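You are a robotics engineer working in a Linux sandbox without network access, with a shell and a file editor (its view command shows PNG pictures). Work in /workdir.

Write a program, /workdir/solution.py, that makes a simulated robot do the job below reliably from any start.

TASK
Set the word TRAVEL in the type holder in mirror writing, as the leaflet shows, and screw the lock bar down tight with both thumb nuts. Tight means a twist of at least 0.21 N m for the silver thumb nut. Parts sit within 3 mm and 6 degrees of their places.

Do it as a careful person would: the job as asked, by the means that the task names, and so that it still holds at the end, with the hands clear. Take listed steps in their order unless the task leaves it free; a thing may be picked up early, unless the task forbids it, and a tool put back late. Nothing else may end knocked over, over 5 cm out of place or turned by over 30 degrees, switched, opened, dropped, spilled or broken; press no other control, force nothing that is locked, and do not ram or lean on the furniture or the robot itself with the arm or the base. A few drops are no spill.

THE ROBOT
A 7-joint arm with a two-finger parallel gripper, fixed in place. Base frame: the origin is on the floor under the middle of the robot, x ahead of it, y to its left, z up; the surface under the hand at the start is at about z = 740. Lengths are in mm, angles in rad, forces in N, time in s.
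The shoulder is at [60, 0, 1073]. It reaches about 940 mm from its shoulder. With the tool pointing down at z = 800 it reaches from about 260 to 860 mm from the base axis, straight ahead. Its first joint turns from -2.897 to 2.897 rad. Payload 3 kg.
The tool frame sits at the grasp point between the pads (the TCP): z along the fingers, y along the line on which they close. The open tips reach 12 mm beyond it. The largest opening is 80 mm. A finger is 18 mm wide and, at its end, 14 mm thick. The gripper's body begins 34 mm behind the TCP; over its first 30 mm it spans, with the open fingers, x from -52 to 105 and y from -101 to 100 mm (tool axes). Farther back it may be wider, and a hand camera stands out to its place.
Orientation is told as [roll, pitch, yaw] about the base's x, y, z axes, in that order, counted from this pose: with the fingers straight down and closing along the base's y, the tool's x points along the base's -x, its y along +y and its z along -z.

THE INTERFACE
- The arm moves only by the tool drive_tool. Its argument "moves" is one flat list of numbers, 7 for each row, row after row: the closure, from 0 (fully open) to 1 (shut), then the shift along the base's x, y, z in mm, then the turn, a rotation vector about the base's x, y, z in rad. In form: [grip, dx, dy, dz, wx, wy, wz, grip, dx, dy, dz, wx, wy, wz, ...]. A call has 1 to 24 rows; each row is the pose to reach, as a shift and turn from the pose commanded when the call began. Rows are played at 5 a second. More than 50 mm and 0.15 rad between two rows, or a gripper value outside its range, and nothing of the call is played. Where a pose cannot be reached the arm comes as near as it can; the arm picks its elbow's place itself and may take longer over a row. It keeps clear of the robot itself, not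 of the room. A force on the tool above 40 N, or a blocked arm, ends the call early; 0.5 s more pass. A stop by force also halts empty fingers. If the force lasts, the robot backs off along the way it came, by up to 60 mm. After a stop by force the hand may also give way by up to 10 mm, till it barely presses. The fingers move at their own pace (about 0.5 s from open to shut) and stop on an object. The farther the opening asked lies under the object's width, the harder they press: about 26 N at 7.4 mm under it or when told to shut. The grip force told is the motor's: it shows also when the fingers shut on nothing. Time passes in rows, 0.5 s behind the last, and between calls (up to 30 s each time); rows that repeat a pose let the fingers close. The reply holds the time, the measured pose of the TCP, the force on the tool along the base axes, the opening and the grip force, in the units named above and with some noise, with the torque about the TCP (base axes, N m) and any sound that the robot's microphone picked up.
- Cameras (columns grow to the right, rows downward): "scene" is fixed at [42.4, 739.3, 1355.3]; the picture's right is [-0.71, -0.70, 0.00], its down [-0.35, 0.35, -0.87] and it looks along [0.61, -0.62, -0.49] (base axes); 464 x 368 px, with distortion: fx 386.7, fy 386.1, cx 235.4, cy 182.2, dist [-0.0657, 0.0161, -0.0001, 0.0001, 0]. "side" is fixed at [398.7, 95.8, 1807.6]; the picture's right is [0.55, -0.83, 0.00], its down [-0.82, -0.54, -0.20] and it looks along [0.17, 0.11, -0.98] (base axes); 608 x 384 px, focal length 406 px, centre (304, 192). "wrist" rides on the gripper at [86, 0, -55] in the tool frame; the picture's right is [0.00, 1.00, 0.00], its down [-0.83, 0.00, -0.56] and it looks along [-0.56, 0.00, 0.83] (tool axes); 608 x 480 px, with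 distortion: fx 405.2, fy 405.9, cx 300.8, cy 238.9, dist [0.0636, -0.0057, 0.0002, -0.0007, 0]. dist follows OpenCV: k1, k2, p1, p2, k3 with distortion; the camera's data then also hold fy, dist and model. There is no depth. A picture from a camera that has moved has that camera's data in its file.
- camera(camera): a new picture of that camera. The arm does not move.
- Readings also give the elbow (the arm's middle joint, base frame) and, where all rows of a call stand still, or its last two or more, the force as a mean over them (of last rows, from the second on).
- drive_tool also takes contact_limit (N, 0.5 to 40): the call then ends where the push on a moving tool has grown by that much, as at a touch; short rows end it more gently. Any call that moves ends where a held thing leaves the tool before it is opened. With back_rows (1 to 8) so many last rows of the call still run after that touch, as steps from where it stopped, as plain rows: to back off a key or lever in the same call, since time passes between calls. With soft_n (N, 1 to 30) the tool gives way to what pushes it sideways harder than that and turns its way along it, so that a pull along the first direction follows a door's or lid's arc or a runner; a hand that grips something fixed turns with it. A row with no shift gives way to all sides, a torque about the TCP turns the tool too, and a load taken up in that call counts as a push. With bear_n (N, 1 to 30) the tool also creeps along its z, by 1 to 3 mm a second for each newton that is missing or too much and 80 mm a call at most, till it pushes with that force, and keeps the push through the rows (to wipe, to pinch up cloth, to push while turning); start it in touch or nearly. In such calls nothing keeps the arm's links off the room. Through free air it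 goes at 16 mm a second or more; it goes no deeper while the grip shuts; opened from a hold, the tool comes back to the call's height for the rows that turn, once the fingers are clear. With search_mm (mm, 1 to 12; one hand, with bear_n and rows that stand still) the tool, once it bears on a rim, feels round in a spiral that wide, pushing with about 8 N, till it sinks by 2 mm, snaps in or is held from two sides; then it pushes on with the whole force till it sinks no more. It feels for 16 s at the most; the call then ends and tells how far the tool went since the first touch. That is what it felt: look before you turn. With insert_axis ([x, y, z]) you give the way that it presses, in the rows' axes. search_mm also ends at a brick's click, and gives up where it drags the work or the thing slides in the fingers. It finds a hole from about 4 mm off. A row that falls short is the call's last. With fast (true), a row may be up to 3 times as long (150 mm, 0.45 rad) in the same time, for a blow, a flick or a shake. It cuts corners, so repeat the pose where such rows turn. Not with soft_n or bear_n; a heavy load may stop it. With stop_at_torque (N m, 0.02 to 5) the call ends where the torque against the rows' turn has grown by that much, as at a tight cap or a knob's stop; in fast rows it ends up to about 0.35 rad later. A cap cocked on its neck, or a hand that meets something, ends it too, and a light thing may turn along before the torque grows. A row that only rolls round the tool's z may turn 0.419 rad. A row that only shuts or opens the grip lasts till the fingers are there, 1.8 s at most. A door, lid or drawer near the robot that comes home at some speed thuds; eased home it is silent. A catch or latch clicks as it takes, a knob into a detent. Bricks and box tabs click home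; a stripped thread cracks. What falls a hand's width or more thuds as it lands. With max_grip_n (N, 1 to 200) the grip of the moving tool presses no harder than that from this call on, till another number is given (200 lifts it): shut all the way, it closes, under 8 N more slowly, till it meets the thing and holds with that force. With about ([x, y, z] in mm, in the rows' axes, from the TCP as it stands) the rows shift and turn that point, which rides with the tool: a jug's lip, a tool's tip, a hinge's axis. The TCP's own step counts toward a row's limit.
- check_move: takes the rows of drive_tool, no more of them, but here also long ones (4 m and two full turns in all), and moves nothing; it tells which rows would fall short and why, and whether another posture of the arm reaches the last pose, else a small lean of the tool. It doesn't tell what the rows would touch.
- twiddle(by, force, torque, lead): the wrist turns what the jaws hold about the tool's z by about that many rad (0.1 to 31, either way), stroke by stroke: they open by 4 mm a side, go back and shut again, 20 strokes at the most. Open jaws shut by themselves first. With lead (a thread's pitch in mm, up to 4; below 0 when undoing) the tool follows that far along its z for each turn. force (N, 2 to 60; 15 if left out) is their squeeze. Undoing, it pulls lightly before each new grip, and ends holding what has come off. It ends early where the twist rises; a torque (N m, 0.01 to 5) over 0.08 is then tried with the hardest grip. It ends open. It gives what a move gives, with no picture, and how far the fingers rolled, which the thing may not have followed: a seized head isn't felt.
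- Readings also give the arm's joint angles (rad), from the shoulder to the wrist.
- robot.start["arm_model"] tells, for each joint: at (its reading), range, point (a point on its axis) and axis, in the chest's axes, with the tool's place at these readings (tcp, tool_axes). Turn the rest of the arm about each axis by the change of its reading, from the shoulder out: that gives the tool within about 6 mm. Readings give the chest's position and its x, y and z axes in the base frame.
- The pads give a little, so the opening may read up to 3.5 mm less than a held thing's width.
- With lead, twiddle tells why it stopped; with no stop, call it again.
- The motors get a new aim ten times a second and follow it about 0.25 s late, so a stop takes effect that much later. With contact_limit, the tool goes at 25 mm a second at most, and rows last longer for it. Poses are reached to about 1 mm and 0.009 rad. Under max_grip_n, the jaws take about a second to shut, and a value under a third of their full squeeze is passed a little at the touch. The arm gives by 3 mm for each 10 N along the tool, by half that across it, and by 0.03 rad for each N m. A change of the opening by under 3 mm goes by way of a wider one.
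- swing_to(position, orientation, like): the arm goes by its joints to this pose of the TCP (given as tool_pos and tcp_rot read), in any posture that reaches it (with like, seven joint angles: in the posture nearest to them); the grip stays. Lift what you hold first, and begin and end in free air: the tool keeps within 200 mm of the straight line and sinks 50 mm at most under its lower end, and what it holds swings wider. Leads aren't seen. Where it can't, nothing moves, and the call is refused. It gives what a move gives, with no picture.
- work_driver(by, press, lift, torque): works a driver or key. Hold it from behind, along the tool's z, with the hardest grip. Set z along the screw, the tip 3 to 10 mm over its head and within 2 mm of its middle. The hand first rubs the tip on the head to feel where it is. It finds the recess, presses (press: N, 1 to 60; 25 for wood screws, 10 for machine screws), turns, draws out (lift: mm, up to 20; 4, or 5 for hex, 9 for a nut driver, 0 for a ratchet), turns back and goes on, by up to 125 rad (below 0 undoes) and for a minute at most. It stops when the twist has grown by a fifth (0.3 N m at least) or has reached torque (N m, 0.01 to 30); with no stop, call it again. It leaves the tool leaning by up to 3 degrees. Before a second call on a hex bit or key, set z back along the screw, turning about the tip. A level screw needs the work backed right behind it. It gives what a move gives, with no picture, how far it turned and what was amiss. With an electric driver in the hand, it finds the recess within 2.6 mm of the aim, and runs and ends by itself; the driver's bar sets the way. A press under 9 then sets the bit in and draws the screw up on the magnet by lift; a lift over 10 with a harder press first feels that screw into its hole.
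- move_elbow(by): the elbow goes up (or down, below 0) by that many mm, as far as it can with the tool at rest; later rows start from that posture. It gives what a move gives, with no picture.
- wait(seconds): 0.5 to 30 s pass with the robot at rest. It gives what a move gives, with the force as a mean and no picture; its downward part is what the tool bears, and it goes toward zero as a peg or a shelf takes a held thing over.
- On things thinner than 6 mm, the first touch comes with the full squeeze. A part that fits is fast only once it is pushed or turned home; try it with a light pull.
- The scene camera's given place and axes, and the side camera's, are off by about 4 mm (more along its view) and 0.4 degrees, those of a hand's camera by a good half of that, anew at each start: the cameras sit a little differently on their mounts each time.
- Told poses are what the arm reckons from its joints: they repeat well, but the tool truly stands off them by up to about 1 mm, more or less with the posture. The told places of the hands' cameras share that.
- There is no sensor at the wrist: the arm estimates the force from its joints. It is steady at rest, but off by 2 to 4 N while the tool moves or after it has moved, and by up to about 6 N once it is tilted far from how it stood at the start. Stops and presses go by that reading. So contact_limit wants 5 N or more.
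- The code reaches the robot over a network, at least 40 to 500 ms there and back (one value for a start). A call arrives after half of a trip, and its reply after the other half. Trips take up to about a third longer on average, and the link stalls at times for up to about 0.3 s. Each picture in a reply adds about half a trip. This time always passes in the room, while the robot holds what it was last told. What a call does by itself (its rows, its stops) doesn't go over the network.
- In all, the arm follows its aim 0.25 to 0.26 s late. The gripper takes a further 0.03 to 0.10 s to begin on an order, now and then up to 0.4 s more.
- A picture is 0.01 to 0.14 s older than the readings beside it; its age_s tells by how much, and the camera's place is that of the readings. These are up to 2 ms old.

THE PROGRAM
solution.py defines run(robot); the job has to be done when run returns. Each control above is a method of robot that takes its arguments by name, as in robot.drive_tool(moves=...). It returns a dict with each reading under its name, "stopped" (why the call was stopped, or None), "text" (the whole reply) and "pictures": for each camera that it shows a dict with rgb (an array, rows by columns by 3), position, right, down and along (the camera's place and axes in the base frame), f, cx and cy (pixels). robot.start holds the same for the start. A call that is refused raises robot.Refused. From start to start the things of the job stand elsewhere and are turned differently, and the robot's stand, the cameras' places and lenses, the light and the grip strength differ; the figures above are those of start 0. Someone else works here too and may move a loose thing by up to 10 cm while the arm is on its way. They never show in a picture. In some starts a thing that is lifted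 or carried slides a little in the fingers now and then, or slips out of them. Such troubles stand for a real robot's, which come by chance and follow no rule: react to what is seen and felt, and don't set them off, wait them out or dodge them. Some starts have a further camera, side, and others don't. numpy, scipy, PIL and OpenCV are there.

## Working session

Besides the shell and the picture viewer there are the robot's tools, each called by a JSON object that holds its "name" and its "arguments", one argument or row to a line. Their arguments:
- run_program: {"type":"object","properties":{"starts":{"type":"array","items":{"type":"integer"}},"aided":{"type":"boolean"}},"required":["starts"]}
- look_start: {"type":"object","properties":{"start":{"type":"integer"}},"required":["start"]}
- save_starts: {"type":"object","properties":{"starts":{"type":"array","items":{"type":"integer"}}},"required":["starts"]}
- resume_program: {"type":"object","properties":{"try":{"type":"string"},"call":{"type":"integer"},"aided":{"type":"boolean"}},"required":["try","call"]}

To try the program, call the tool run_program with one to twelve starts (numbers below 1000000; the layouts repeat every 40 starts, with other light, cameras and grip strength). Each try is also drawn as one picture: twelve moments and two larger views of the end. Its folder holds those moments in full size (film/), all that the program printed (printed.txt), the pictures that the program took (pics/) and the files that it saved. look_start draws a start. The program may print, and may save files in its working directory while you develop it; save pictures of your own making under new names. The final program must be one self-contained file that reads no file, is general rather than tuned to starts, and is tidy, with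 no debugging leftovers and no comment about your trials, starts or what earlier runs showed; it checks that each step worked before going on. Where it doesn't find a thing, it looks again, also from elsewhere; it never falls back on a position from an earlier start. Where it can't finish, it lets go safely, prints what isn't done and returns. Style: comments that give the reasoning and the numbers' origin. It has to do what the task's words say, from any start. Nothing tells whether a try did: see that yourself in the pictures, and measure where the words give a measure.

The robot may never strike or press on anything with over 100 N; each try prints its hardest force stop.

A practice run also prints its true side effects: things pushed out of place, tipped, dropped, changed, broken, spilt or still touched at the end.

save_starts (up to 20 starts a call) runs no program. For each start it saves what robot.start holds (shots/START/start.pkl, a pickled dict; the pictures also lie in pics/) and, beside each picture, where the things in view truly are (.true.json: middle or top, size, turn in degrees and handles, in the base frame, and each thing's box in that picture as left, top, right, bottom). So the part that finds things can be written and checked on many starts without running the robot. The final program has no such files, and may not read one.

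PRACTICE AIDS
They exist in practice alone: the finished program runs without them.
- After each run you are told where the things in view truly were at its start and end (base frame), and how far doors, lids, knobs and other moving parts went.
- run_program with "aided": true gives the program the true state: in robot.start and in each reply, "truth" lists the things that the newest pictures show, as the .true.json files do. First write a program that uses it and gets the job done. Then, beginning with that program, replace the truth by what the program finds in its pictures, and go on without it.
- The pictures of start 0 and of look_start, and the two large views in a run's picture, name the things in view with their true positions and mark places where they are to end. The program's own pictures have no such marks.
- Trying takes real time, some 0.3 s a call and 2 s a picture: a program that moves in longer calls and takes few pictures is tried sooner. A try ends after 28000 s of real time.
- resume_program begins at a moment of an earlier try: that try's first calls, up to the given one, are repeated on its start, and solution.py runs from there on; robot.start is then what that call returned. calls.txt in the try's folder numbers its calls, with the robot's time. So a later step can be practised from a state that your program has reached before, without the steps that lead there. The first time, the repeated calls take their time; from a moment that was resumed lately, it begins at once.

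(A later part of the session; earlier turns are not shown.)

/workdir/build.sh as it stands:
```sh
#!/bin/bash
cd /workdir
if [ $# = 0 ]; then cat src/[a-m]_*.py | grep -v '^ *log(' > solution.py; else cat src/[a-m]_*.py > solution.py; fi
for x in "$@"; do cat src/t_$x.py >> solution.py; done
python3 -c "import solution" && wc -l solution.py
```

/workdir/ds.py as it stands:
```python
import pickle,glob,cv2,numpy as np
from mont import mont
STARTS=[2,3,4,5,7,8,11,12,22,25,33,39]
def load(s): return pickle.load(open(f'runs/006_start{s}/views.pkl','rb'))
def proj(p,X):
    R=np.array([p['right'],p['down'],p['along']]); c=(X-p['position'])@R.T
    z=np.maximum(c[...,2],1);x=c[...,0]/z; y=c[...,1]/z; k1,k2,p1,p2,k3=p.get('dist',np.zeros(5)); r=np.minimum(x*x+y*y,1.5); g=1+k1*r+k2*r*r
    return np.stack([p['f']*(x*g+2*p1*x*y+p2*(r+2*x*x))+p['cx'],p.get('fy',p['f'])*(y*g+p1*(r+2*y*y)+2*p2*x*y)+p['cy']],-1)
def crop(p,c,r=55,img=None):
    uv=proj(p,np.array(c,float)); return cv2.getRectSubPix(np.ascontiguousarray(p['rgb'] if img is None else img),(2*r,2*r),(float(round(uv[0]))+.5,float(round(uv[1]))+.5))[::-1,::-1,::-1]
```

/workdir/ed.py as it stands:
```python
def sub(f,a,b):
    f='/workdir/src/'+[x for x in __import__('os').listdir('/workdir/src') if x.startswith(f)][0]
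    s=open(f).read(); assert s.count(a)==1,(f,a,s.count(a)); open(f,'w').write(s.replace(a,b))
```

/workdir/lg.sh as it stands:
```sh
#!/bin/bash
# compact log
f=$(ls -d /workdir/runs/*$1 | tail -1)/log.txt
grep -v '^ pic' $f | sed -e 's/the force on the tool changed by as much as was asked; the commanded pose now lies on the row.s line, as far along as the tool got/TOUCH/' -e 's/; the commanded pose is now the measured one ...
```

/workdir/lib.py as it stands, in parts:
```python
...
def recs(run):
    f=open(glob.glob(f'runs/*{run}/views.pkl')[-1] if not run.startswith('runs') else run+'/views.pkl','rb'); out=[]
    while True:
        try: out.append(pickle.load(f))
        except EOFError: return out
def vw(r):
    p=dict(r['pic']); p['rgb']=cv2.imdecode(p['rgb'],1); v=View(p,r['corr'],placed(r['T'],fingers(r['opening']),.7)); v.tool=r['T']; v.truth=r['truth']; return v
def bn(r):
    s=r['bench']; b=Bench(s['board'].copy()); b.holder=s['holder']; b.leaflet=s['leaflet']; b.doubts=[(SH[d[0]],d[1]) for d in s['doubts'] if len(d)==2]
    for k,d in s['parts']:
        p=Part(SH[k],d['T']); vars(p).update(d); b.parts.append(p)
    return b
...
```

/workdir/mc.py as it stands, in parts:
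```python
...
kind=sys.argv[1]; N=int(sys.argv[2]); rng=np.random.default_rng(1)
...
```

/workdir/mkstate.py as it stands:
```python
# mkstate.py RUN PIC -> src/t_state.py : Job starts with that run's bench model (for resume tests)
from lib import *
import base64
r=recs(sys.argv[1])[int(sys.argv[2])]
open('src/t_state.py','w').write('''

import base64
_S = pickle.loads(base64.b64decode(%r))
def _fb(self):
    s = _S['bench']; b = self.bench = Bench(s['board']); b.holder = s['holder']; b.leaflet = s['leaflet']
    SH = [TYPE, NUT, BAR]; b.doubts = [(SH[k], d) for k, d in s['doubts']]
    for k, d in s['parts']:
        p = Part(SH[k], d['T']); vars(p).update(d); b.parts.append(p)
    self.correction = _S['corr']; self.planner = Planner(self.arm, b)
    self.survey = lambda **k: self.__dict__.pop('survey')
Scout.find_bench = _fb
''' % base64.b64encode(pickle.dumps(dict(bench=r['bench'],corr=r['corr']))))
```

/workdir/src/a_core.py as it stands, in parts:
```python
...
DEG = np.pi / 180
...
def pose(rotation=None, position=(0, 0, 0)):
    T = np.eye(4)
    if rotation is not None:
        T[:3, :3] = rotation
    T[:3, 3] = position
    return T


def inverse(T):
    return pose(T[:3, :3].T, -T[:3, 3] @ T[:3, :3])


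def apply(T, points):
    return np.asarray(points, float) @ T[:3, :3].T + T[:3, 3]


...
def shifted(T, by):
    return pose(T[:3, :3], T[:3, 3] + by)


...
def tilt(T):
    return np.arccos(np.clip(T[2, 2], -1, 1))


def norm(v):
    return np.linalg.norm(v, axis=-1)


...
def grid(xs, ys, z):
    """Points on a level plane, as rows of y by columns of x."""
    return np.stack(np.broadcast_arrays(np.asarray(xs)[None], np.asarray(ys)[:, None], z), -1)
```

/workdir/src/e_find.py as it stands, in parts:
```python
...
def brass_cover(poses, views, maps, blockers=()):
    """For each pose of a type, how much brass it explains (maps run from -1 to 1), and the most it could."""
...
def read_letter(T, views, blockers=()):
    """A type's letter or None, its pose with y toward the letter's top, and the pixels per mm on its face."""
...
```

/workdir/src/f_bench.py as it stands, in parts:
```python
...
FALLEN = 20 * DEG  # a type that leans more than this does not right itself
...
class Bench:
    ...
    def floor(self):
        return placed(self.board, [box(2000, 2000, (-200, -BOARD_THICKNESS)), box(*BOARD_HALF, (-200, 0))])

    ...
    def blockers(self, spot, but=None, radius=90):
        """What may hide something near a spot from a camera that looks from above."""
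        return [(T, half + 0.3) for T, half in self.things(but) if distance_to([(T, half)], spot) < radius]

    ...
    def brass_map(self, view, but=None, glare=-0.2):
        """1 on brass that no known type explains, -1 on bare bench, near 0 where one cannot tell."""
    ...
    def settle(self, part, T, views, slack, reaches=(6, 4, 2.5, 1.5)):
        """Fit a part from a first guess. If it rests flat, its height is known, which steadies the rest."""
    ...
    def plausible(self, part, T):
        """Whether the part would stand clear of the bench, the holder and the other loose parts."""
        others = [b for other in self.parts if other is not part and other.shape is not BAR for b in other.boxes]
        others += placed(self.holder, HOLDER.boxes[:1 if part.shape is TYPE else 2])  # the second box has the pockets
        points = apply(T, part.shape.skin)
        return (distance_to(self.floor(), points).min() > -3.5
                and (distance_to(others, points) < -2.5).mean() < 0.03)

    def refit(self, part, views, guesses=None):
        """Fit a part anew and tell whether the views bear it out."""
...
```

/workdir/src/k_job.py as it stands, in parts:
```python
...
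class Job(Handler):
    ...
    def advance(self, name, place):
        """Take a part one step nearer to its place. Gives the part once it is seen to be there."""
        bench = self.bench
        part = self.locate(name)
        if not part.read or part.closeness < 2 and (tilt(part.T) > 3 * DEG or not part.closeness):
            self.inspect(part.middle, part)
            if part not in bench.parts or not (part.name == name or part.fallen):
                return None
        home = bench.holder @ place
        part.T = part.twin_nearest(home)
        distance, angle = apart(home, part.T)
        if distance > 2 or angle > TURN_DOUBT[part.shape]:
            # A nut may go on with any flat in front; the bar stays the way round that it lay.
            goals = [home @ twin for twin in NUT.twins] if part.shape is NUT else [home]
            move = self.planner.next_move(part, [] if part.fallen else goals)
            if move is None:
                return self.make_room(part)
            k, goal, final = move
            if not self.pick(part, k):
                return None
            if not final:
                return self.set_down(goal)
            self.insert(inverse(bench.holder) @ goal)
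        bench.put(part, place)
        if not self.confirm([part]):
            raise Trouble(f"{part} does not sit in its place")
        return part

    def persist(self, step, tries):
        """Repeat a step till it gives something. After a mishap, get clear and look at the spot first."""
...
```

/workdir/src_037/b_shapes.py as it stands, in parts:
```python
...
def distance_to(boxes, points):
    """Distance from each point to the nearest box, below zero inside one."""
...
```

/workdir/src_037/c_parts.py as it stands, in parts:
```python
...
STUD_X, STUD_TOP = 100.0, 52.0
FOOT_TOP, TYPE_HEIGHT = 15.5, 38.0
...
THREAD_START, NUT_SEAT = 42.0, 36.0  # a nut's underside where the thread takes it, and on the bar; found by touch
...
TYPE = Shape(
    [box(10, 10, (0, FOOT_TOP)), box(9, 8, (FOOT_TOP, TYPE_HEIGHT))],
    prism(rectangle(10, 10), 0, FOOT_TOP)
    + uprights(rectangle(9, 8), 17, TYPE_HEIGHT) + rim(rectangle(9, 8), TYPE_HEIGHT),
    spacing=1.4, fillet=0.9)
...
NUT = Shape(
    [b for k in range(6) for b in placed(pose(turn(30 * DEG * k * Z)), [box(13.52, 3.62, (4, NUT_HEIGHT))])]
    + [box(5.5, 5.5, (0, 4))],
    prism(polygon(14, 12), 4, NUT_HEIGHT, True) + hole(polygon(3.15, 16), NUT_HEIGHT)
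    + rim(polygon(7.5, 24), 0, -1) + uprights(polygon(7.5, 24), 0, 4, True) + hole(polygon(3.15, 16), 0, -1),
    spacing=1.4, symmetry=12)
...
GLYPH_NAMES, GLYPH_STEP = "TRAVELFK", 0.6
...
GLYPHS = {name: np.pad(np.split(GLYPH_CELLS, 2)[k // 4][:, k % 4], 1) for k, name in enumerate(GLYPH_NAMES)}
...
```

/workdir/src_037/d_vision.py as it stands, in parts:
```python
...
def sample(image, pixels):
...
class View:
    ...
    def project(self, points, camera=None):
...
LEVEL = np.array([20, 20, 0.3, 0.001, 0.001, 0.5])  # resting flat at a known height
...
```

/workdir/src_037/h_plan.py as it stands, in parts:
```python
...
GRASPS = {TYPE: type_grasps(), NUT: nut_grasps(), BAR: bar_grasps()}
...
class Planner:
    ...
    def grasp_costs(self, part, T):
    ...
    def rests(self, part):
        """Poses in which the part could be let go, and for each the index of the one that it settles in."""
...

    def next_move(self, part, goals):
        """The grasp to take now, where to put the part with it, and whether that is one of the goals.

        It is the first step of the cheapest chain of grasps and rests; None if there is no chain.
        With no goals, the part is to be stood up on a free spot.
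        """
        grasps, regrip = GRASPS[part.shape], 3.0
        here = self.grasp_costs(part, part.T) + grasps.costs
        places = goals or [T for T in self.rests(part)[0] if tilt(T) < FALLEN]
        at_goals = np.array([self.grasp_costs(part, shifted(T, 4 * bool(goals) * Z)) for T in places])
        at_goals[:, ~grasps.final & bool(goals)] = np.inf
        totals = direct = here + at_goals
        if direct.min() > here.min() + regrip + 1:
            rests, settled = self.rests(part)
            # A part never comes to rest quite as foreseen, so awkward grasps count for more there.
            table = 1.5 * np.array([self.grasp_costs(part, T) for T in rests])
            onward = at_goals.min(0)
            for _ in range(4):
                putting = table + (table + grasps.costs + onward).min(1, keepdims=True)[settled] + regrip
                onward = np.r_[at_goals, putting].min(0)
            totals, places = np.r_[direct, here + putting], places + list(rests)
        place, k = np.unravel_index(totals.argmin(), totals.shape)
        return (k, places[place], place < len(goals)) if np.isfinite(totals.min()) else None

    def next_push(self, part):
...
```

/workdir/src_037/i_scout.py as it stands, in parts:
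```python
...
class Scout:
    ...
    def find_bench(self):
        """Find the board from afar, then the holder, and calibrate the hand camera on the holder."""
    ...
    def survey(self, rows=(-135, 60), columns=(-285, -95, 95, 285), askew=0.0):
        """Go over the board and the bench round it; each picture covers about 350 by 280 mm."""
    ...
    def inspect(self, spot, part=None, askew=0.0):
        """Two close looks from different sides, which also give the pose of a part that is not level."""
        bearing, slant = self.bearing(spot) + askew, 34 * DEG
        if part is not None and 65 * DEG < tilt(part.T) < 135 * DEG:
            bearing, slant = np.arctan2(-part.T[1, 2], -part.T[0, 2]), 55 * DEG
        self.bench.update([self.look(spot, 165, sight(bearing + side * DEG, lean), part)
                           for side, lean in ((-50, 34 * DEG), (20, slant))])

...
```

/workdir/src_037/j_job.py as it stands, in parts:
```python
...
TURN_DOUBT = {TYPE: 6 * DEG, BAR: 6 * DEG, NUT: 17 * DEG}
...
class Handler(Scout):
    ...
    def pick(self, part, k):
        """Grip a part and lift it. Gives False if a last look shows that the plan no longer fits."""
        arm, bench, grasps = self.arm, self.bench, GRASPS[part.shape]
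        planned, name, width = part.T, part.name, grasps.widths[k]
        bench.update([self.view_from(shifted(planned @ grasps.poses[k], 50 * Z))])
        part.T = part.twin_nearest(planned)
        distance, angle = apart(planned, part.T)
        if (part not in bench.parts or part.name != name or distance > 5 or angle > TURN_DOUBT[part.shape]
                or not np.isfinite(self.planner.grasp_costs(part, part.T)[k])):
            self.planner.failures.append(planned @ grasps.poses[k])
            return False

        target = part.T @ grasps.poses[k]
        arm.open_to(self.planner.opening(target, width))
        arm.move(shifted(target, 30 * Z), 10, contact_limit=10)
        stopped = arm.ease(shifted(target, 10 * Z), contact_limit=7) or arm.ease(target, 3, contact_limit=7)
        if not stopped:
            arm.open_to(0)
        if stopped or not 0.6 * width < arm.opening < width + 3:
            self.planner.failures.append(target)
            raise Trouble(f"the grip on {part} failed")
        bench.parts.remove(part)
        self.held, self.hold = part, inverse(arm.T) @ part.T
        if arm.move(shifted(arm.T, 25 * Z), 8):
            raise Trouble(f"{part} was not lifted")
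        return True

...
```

View /workdir/v/a.png

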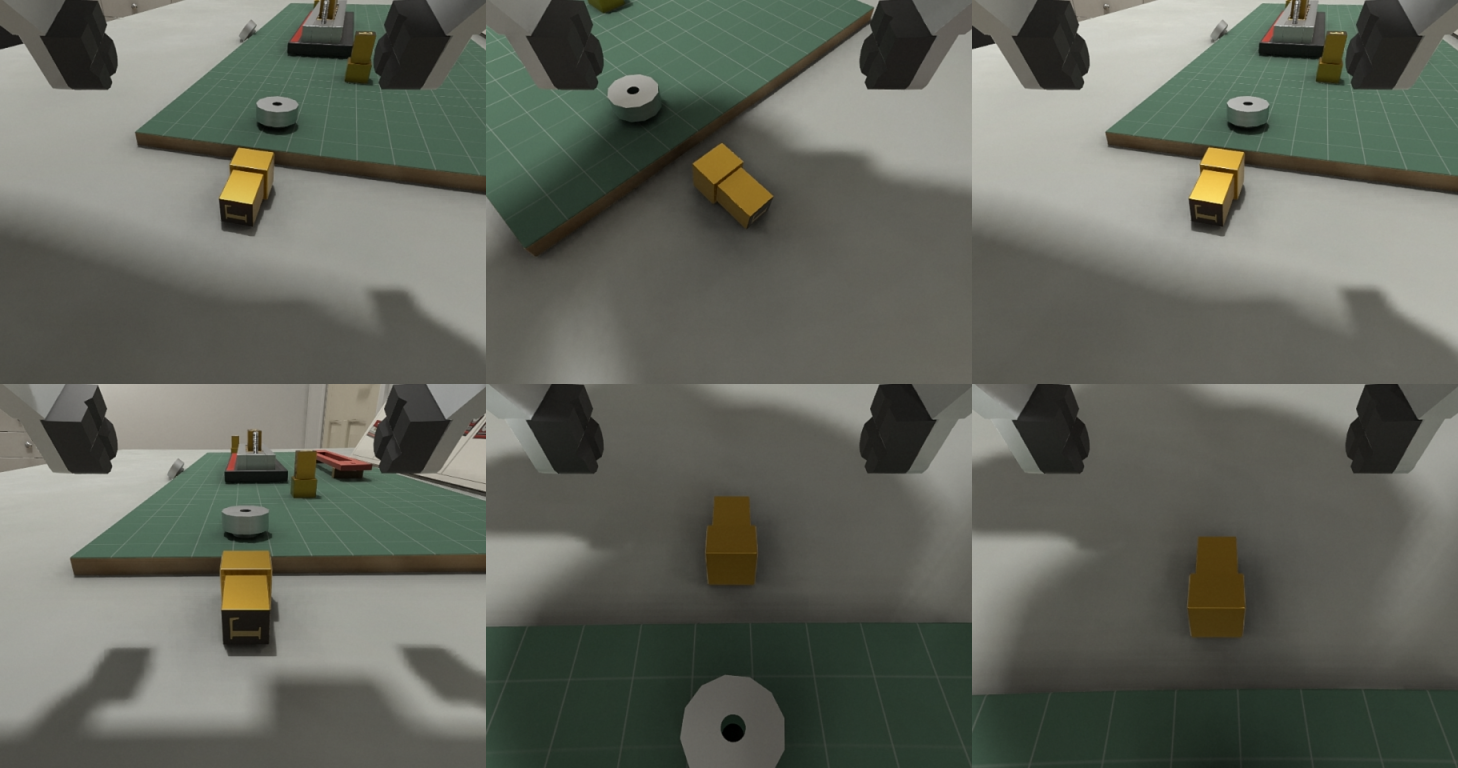

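```bash
cd /workdir && cat > q.py <<'E'
from lib import *
R=recs('039_start1004')
for ks in ([80,81],[82,83],[86,87],[92],[100],[105]):
    b=bn(R[ks[-1]]); views=[vw(R[k]) for k in ks]
    p=min(b.parts,key=lambda p:norm(p.middle-[652,-361,749]))
    sl=LEVEL if len(ks)==1 else np.array([3,3,3,.1,.1,.3])
    T,s=b.settle(p,p.T,views,sl); bl=b.blockers(T[:3,3],p)
    c=brass_cover(T[None],views,[b.brass_map(v,p,.6) for v in views],bl)
    print(ks,p.name,apply(T,TYPE.middle),round(tilt(T)/DEG,1),round(s,2),'cover',c[0]/c[1],'depth',distance_to(b.floor(),apply(T,TYPE.skin)).min().round(2),'floor',round(b.z,2),read_letter(T,views,bl)[::2])
    face = apply(T, TYPE_HEIGHT * Z); ticks = np.arange(-25, 25.1) * GLYPH_STEP / 2
    v=views[-1]; patch = sample(v.grey, v.project(apply(T, grid(ticks, -ticks, TYPE_HEIGHT))))
    sc=[]
    for name,glyph in GLYPHS.items():
        template = cv2.GaussianBlur(cv2.resize(glyph, None, fx=2, fy=2), (0, 0), 1.2)
        sc+=[(round(float(cv2.matchTemplate(np.rot90(patch, -q).copy(), template, cv2.TM_CCOEFF_NORMED).max()),2),name,q) for q in range(4)]
    print('    ',sorted(sc)[-4:])
    if ks==[80,81]: cv2.imwrite('v/b.png',cv2.resize(np.clip(patch*2,0,255).astype('u1'),None,fx=6,fy=6))
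print([t for t in views[0].truth if 'letter l' in t['name']])
E
python q.py; head -1 runs/039_start1004/log.txt;grep corr runs/039_start1004/log.txt
```

```text
[80, 81] E [ 651.97 -361.26  748.22] 98.6 0.77 cover [0.65] depth -3.49 floor 739.96 (None, 0.0)
     [(0.74, 'F', 0), (0.74, 'T', 2), (0.81, 'L', 0), (0.84, 'E', 0)]
[82, 83] E [ 651.87 -361.15  748.08] 98.7 0.78 cover [0.64] depth -3.68 floor 739.96 (None, 0.0)
     [(0.73, 'F', 0), (0.75, 'T', 2), (0.79, 'L', 0), (0.82, 'E', 0)]
[86, 87] None [ 651.72 -361.2   748.11] 98.7 0.77 cover [0.64] depth -3.63 floor 739.96 (None, 0.0)
     [(0.73, 'F', 0), (0.73, 'T', 2), (0.83, 'L', 0), (0.84, 'E', 0)]
[92] E [ 651.53 -360.96  748.12] 98.5 0.89 cover [0.95] depth -3.57 floor 739.96 (None, 0.0)
     [(0.7, 'T', 2), (0.73, 'F', 0), (0.82, 'E', 0), (0.83, 'L', 0)]
[100] E [ 651.82 -362.3   747.82] 98.5 0.85 cover [1.] depth -3.88 floor 739.96 (None, 0.0)
     [(0.29, 'F', 2), (0.3, 'K', 2), (0.35, 'L', 2), (0.38, 'T', 0)]
[105] E [ 651.73 -362.06  747.86] 98.4 0.88 cover [1.] depth -3.85 floor 739.96 (None, 0.0)
     [(0.18, 'R', 2), (0.2, 'K', 2), (0.22, 'E', 2), (0.31, 'L', 2)]
[{'name': 'brass letter l type', 'centre': [652.0, -361.0, 750.0], 'size': [20.0, 20.0, 38.0], 'yaw': 89.0, 'tilt': 96, 'foot_top_z': [738.0, 762.0]}]
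 pic 0 #3
corr [-0.058 -1.648  2.96   0.001  0.001 -0.002] holder [665.202  19.218 749.963] -89.9089980517127
```

View /workdir/v/b.png

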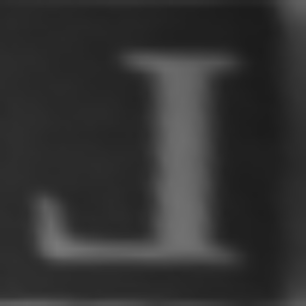

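```bash
cd /workdir && grep -n "left the tool\|twiddle" runs/038_start1008/calls.txt | cut -c1-110; cat > pp.py <<'E'
# pp.py RUN from to step : montage of a clean run's pictures
import sys,glob,cv2,numpy as np,os
fs=sorted(glob.glob(f'runs/{sys.argv[1]}/pics/*_wrist.png'),key=lambda f:int(os.path.basename(f).split('_')[0]))
a,b,s=map(int,sys.argv[2:5]); sc=float(sys.argv[5]) if len(sys.argv)>5 else .4
fs=[f for f in fs if a<=int(os.path.basename(f).split('_')[0])<=b][::s]
ims=[]
for f in fs:
    im=cv2.resize(cv2.imread(f)[::-1,::-1],None,fx=sc,fy=sc,interpolation=cv2.INTER_AREA); im=cv2.convertScaleAbs(im,alpha=1.3)
    cv2.putText(im,os.path.basename(f).split('_')[0],(90,14),0,.5,(0,255,255),1); ims.append(im)
n=int(2.45/sc); ims+=[ims[0]*0]*(-len(ims)%n)
cv2.imwrite('v/a.png',np.vstack([np.hstack(ims[k:k+n]) for k in range(0,len(ims),n)])); print(len(fs))
E
python pp.py 038_start1008 520 1750 6
```

```text
474:474 776.7 s twiddle
1956:1956 3621.8 s twiddle
35
```

View /workdir/v/a.png

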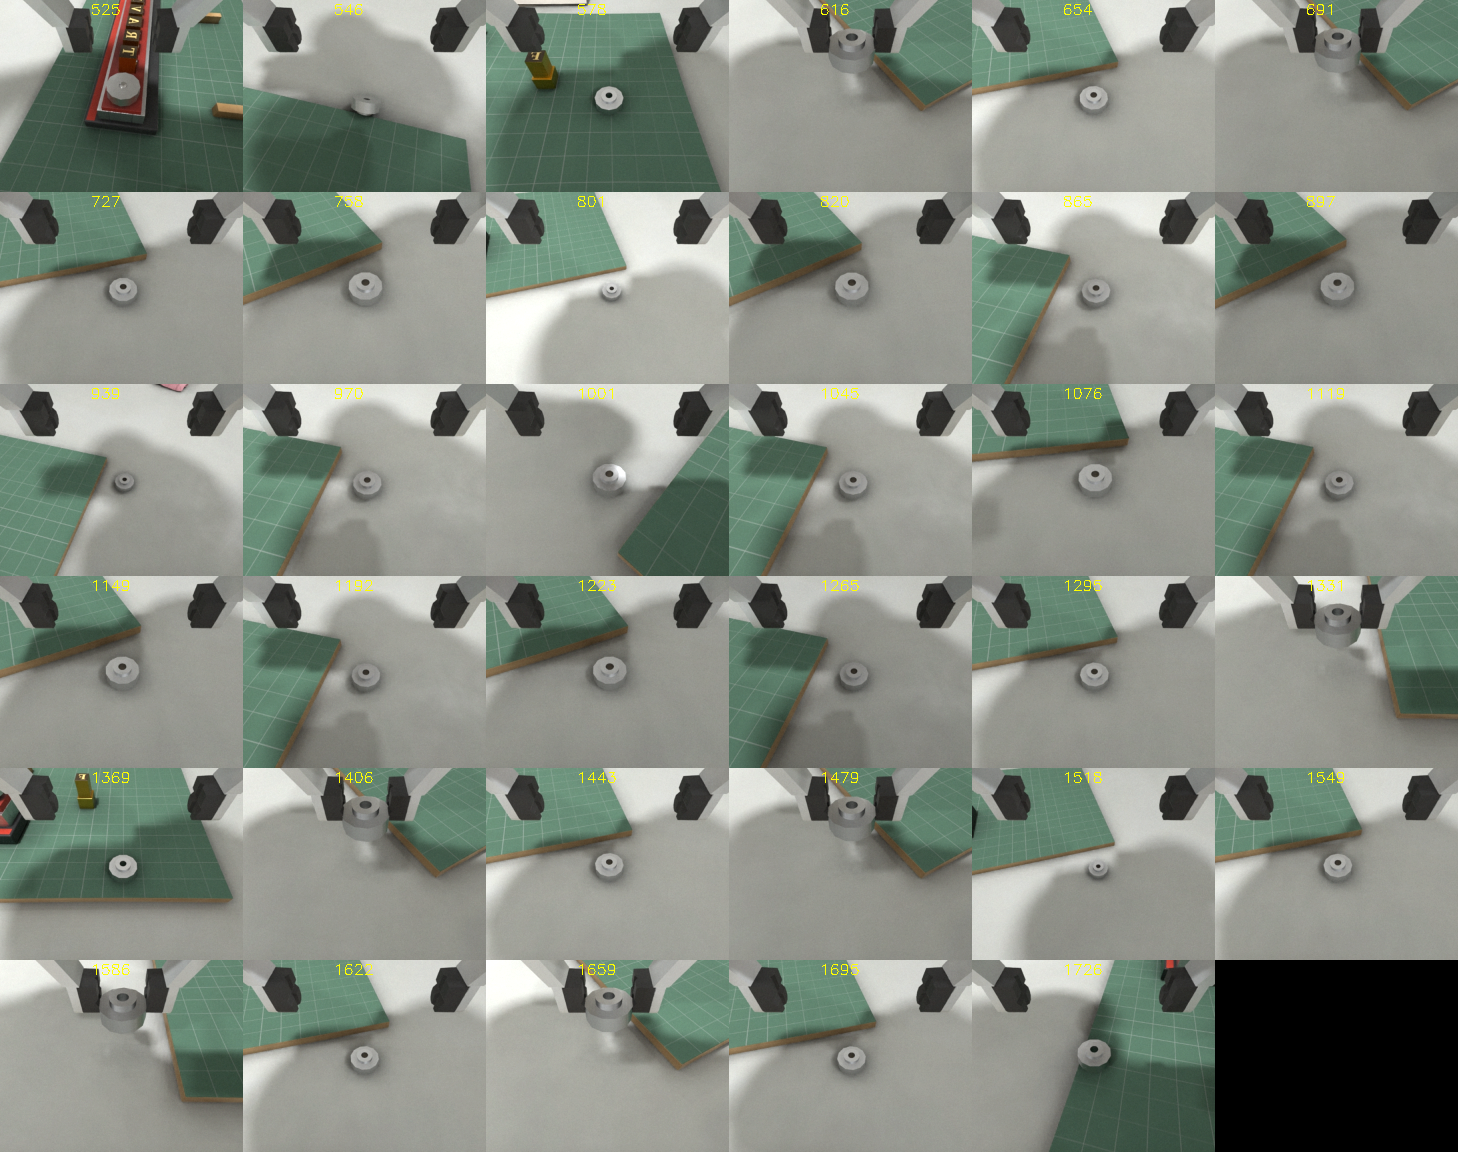

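```bash
cd /workdir && grep -n "==== bring nut" -A3 runs/039_start1008/log.txt | cut -c1-160; sed -n 640,700p runs/038_start1008/calls.txt | awk '{printf "%s:%s:%s ", $1,$2,$4}'; cat > src/t_x2.py <<'E'


def _w(self):
    self.find_bench(); self.survey()
    self.bench.parts = [p for p in self.bench.parts if p.shape is not NUT or p.place is not None]
    self.inspect(np.array([530, -280, 745.]))
    self.persist(lambda: self.advance("nut", pose(None, (-STUD_X, 0, THREAD_START))), 6)
Job.work = _w
E
```

```text
131:==== bring nut
132-plan 0.3s nut@[721.2 296.6 756.6] t0 y-87 s0.0 k 288 final at [ 0.   0.  14.5] lean 0->0 cost 0.9 [644.62    0.786   1.415]
133- pic 40 #213
134- update [40] 0.1s ['nut@[720.9 297.6 756.6] t0 y-87 s0.0'] [] doubts [('N', 632, -308, 763)]
--
197:==== bring nut
198-inspect
199- pic 47 #503
200- pic 48 #506
640:1119.8:drive_tool 641:1121.6:drive_tool 642:1127.4:drive_tool 643:1128.5:drive_tool 644:1129.9:drive_tool 645:1131.1:wait 646:1131.2:camera 647:1134.7:drive_tool 648:1135.8:wait 649:1136.0:camera 650:1144.6:drive_tool 651:1145.8:wait 652:1146.0:camera 653:1147.5:drive_tool 654:1148.9:drive_tool 655:1150.4:drive_tool 656:1151.8:drive_tool 657:1153.0:drive_tool 658:1154.5:drive_tool 659:1158.5:drive_tool 660:1159.7:wait 661:1159.8:camera 662:1164.4:drive_tool 663:1165.7:drive_tool 664:1167.4:drive_tool 665:1173.2:drive_tool 666:1174.2:drive_tool 667:1175.7:drive_tool 668:1176.9:wait 669:1177.2:camera 670:1180.8:drive_tool 671:1181.9:wait 672:1182.0:camera 673:1192.3:drive_tool 674:1193.6:wait 675:1193.7:camera 676:1195.3:drive_tool 677:1196.7:drive_tool 678:1198.2:drive_tool 679:1199.6:drive_tool 680:1200.8:drive_tool 681:1202.4:drive_tool 682:1207.6:drive_tool 683:1208.7:wait 684:1210.0:drive_tool 685:1211.3:drive_tool 686:1217.0:drive_tool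 687:1218.2:drive_tool 688:1219.7:drive_tool 689:1220.8:wait 690:1221.0:camera 691:1224.8:drive_tool 692:1225.9:wait 693:1226.1:camera 694:1231.4:drive_tool 695:1232.6:wait 696:1232.7:camera 697:1236.3:drive_tool 698:1237.4:wait 699:1237.6:camera 700:1247.2:drive_tool 
```

```bash
cd /workdir && python mkstate.py 039_start1008 47; ./build.sh dev state x2
```

```text
2196 solution.py
```

{"name": "resume_program", "arguments": {
  "try": "038_start1008",
  "call": 649,
  "aided": true
}}

```text
start 1008: the program ran to its end; ended at 1403 s after 139 calls; force stops 0; side effects: none; picture: runs/040_start1008/film.png
truly, at the start (base frame, mm): brass letter v type middle [569.0, 204.0, 769.0], turned -71.0 degrees; brass letter e type middle [729.0, 125.0, 769.0], turned -135.0 degrees; brass letter t type middle [782.0, 278.0, 769.0], turned 71.0 degrees; brass letter a type middle [656.0, -278.0, 769.0], turned -11.0 degrees; brass letter l type middle [599.0, -238.0, 769.0], turned 142.0 degrees; brass letter r type middle [612.0, -188.0, 769.0], turned -74.0 degrees; lock bar middle [775.0, 20.0, 765.0], turned -90.0 degrees; silver thumb nut middle [721.0, 298.0, 757.0], turned 18.0 degrees; silver thumb nut middle [657.0, -328.0, 751.0], turned -59.0 degrees; type holder middle [665.0, 20.0, 776.0], turned -90.0 degrees; brass letter k type middle [635.0, 270.0, 769.0], turned -90.0 degrees; green project board middle [705.0, 20.0, 751.0], turned -90.0 degrees; brass letter f type middle [705.0, -170.0, 769.0], turned -90.0 degrees
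truly, at the end (base frame, mm): brass letter v type middle [666.0, 32.0, 783.0], turned -90.0 degrees; brass letter e type middle [665.0, 56.0, 783.0], turned -91.0 degrees; brass letter t type middle [665.0, -42.0, 783.0], turned -90.0 degrees; brass letter a type middle [665.0, 8.0, 783.0], turned -90.0 degrees; brass letter l type middle [665.0, 81.0, 783.0], turned -90.0 degrees; brass letter r type middle [665.0, -17.0, 783.0], turned -90.0 degrees; lock bar middle [665.0, 20.0, 783.0], turned -90.0 degrees; silver thumb nut middle [665.0, -80.0, 793.0], turned -61.0 degrees; silver thumb nut middle [595.0, -219.0, 757.0], turned 75.0 degrees; brass letter f type middle [706.0, -170.0, 769.0], turned -90.0 degrees; type holder middle [665.0, 20.0, 776.0], turned -90.0 degrees; green project board middle [706.0, 20.0, 751.0], turned -90.0 degrees; journal title leaflet middle [971.0, 15.0, 873.0], turned -87.0 degrees
Looking again, since the hand did not get there (stopped in row 23: the held thing left the tool; the commanded pose is now the measured one).
Looking again, since the hand did not get there (stopped in row 17: the held thing left the tool; the commanded pose is now the measured one).
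Stopped, since the part was never where it had been seen. Not done: 2 of the thumb nuts.
```

```bash
cd /workdir && ./lg.sh 040_start1008 200 | grep -v inspect | head -50
```

```text
 update [0, 1] 1.0s ['+nut@[ 523.6 -280.5 746.4] t180 y-94 s0.0'] [] doubts []
plan 5.4s nut@[ 523.6 -280.5 746.4] t180 y-94 s0.0 k 387 REST [ 524. -280. 753.] t180 at [-1.5 -2.598 -2.5 ] lean 0->0 cost 0.3 [468.605 0.366 -0.987]
 update [2] 0.1s ['nut@[ 523.4 -280.9 746.4] t180 y-99 s0.0'] [] doubts []
hold [ 1.957 -0.603 -0.248 -0.002 -0. -0.001] 0.55 opening 25.0
 update [3] 0.0s [] [] doubts []
 #19 drive_tool {'contact_limit': 8} | stopped in row 5: the held thing left the tool | time: 1176.8 ; tool_pos: [523.9, -275.8, 767.3] ; ft_force: [-1.1, 0.1, -2.2] ; torque: [0.0, -0.3, 0.17] ; grip
 update [4, 5] 0.2s ['nut@[ 524.1 -278.3 746.4] t180 y-27 s0.0'] [] doubts []
plan 5.5s nut@[ 524.1 -278.3 746.4] t180 y-147 s0.0 k 387 REST [ 524. -280. 753.] t180 at [-1.5 -2.598 -2.5 ] lean 0->0 cost 0.3 [469.16 0.367 -0.078]
 update [6] 0.1s ['nut@[ 523.9 -278.3 746.4] t180 y-173 s0.0'] [] doubts []
 #39 drive_tool {} | stopped in row 23: the held thing left the tool | time: 1218.0 ; tool_pos: [525.2, -277.0, 828.8] ; ft_force: [-1.7, -0.7, -3.5] ; torque: [0.12, -0.29, 0.03] ; gripper_width: 0.0
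TROUBLE in travel the hand did not get there (stopped in row 23: the held thing left the tool)
mishap: the hand did not get there (stopped in row 23: the held thing left the tool)
 update [7, 8] 1.0s ['+nut@[ 524.5 -280.5 746. ] t180 y-156 s0.0'] [] doubts []
 update [9, 10] 0.2s ['nut@[ 524.4 -280.6 746.2] t180 y-154 s0.0'] [] doubts []
plan 5.7s nut@[ 524.4 -280.6 746.2] t180 y-124 s0.0 k 387 REST [ 524. -280. 753.] t180 at [-1.5 -2.598 -2.5 ] lean 0->0 cost 0.3 [470.38 0.369 -0.472]
 update [11] 0.1s ['nut@[ 524.3 -280.9 746.4] t180 y-124 s0.0'] [] doubts []
hold [ 0.462 -0.728 0.134 0.001 -0.001 -0. ] 0.61 opening 26.9
 update [12] 0.0s [] [] doubts []
 update [13, 14] 0.2s ['nut@[ 523.8 -280.3 746.5] t180 y-30 s0.0'] [] doubts []
plan 5.6s nut@[ 523.8 -280.3 746.5] t180 y-120 s0.0 k 579 REST [ 524. -280. 753.] t180 at [-0. -3. -2.5] lean 0->0 cost 0.3 [469.97 0.368 -0.021]
 update [15] 0.1s ['nut@[ 523.6 -280.3 746.5] t180 y-121 s0.0'] [] doubts []
 #90 drive_tool {} | stopped in row 17: the held thing left the tool | time: 1316.1 ; tool_pos: [526.0, -278.8, 830.5] ; ft_force: [1.3, -1.1, -1.5] ; torque: [-0.01, 0.01, 0.02] ; gripper_width: 0.0 
TROUBLE in travel the hand did not get there (stopped in row 17: the held thing left the tool)
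mishap: the hand did not get there (stopped in row 17: the held thing left the tool)
 update [16, 17] 0.9s ['+nut@[ 523.2 -282.2 746.1] t180 y-9 s0.0'] [] doubts []
 update [18, 19] 0.2s ['nut@[ 523.2 -282.2 746.4] t180 y-26 s0.0'] [] doubts []
plan 5.3s nut@[ 523.2 -282.2 746.4] t180 y-146 s0.0 k 579 REST [ 524. -280. 753.] t180 at [-0. -3. -2.5] lean 0->0 cost 0.3 [470.144 0.368 0.419]
 update [20] 0.6s [] ['-nut@[ 523.2 -282.2 746.4] t180 y-146 s0.0'] doubts [('N', 523, -282, 753)]
 update [21, 22] 1.0s ['+nut@[ 523.2 -282.2 745.9] t180 y-170 s0.0'] [] doubts []
plan 5.7s nut@[ 523.2 -282.2 745.9] t180 y-140 s0.0 k 1731 REST [ 594. -220. 763.] t180 at [ 0. 3. -2.5] lean 0->0 cost 0.4 [464.89 0.357 -2.81 ]
 update [23] 0.1s ['nut@[ 523.5 -282.5 746.5] t180 y-140 s0.0'] [] doubts []
hold [-0.494 -0.418 -0.362 0.001 -0. 0. ] 0.72 opening 26.9
 update [24] 0.0s [] [] doubts []
 #131 drive_tool {'contact_limit': 5} | stopped in row 5: TOUCH | time: 1397.6 ; tool_pos: [595.5, -217.9, 765.4] ; ft_force: [-2.8, -0.3, -1.5] ; torque: [0.03, -0.33, 0.11] ; gripper_width: 26.9 ; g
END cpu 46.824955831
```

```bash
cd /workdir && cat > q.py <<'E'
from ed import sub
sub('h_','''    def next_move(self, part, goals):
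        """The grasp to take now, where to put the part with it, and whether that is one of the goals.

        It is the first step of the cheapest chain of grasps and rests; None if there is no chain.
        With no goals, the part is to be stood up on a free spot.
        """
        grasps, regrip = GRASPS[part.shape], 3.0
        here = self.grasp_costs(part, part.T) + grasps.costs
        places = goals or [T for T in self.rests(part)[0] if tilt(T) < FALLEN]
        at_goals = np.array([self.grasp_costs(part, shifted(T, 4 * bool(goals) * Z)) for T in places])
        at_goals[:, ~grasps.final & bool(goals)] = np.inf
        totals = direct = here + at_goals
''','''    def next_move(self, part, goals):
        """The grasp to take now, where to put the part with it, and whether that is one of the goals.

        It is the first step of the cheapest chain of grasps and rests; None if there is no chain.
        With no goals, the part is to be stood up on a free spot.
        """
        grasps, regrip = GRASPS[part.shape], 3.0
        here = self.grasp_costs(part, part.T) + grasps.costs
        # One pair of a nut's flats is as good as another, so each grasp stands for the cheapest of its kind.
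        kinds = np.arange(len(here)).reshape(len(NUT.twins) if part.shape is NUT else 1, -1)
        cheapest = np.tile(here[kinds].argmin(0).choose(kinds), len(kinds))
        here = here[cheapest]
        places = goals or [T for T in self.rests(part)[0] if tilt(T) < FALLEN]
        at_goals = np.array([self.grasp_costs(part, shifted(T, 4 * bool(goals) * Z)) for T in places])
        at_goals[:, ~grasps.final & bool(goals)] = np.inf
        totals = direct = here + at_goals
''')
sub('h_','''        place, k = np.unravel_index(totals.argmin(), totals.shape)
        return (k, places[place], place < len(goals)) if np.isfinite(totals.min()) else None
''','''        if not np.isfinite(totals.min()):
            return None
        ways = norm(np.array(places)[:, None, :3, 3] - part.T[:3, 3])
        place, k = np.unravel_index((totals + ways / 500).argmin(), totals.shape)
        goal = places[place] @ grasps.poses[k] @ inverse(grasps.poses[cheapest[k]])
        return cheapest[k], goal, place < len(goals)
''')
sub('k_','''            # A nut may go on with any flat in front; the bar stays the way round that it lay.
            goals = [home @ twin for twin in NUT.twins] if part.shape is NUT else [home]
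            move = self.planner.next_move(part, [] if part.fallen else goals)
''','''            move = self.planner.next_move(part, [] if part.fallen else [home])
''')
sub('f_','''        points = apply(T, part.shape.skin)
        return (distance_to(self.floor(), points).min() > -3.5
                and (distance_to(others, points) < -2.5).mean() < 0.03)
''','''        points = apply(T, part.shape.skin)
        # The stems of narrow letters are 3 mm thinner than the model's, which then sinks into the bench when lying.
        sunk = 5.5 if part.shape is TYPE and tilt(T) > FALLEN else 3.5
        return distance_to(self.floor(), points).min() > -sunk and (distance_to(others, points) < -2.5).mean() < 0.03
''')
sub('j_','''        if (part not in bench.parts or part.name != name or distance > 5 or angle > TURN_DOUBT[part.shape]
                or not np.isfinite(self.planner.grasp_costs(part, part.T)[k])):''','''        misread = part.name != name and not part.fallen
        if (part not in bench.parts or misread or distance > 5 or angle > TURN_DOUBT[part.shape]
                or not np.isfinite(self.planner.grasp_costs(part, part.T)[k])):''')
E
python q.py; cat mc.py
```

```text
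# Monte Carlo: random dropped parts near the holder; is there a grasp or a push?
from lib import *
kind=sys.argv[1]; N=int(sys.argv[2]); rng=np.random.default_rng(1)
R=recs('030_start35'); i=[k for k,r in enumerate(R) if r['bench'] and sum(d['place'] is not None for _,d in r['bench']['parts'])==(7 if kind=='nut' else 6)][0]
a,b,P=pl(R[i],35); shape=dict(type=TYPE,nut=NUT,bar=BAR)[kind]
if kind=='bar': b.parts=[p for p in b.parts if p.shape is not BAR]
res={}
n=0
while n<N:
    att=ATTITUDES[shape][rng.integers(len(ATTITUDES[shape]))][0]
    if kind=='type' and rng.random()<.05: att=180*X
    axes=turn(rng.uniform(0,7)*Z)@turn(att*DEG)
    spot=apply(b.board,(rng.uniform(-150,150),rng.uniform(-110,135),0))
    T=pose(axes,spot-axes@shape.middle+rest_height(shape,axes)*Z)
    if room(T,shape.boxes,b.obstacles())[0]<0: continue
    n+=1; p=Part(shape,T,'x'); b.parts.append(p)
    c=(P.grasp_costs(p,T)+GRASPS[shape].costs).min()
    r='easy' if c<6 else 'hard' if np.isfinite(c) else 'push' if P.next_push(p) else 'NONE'
    if r=='NONE': print(*local(b.board,spot).round()[:2].astype(int),*att[:2].astype(int),round((heading(T)-heading(b.board))/DEG),end=' | ')
    res[r]=res.get(r,0)+1; b.parts.remove(p)
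print(kind,res)
```

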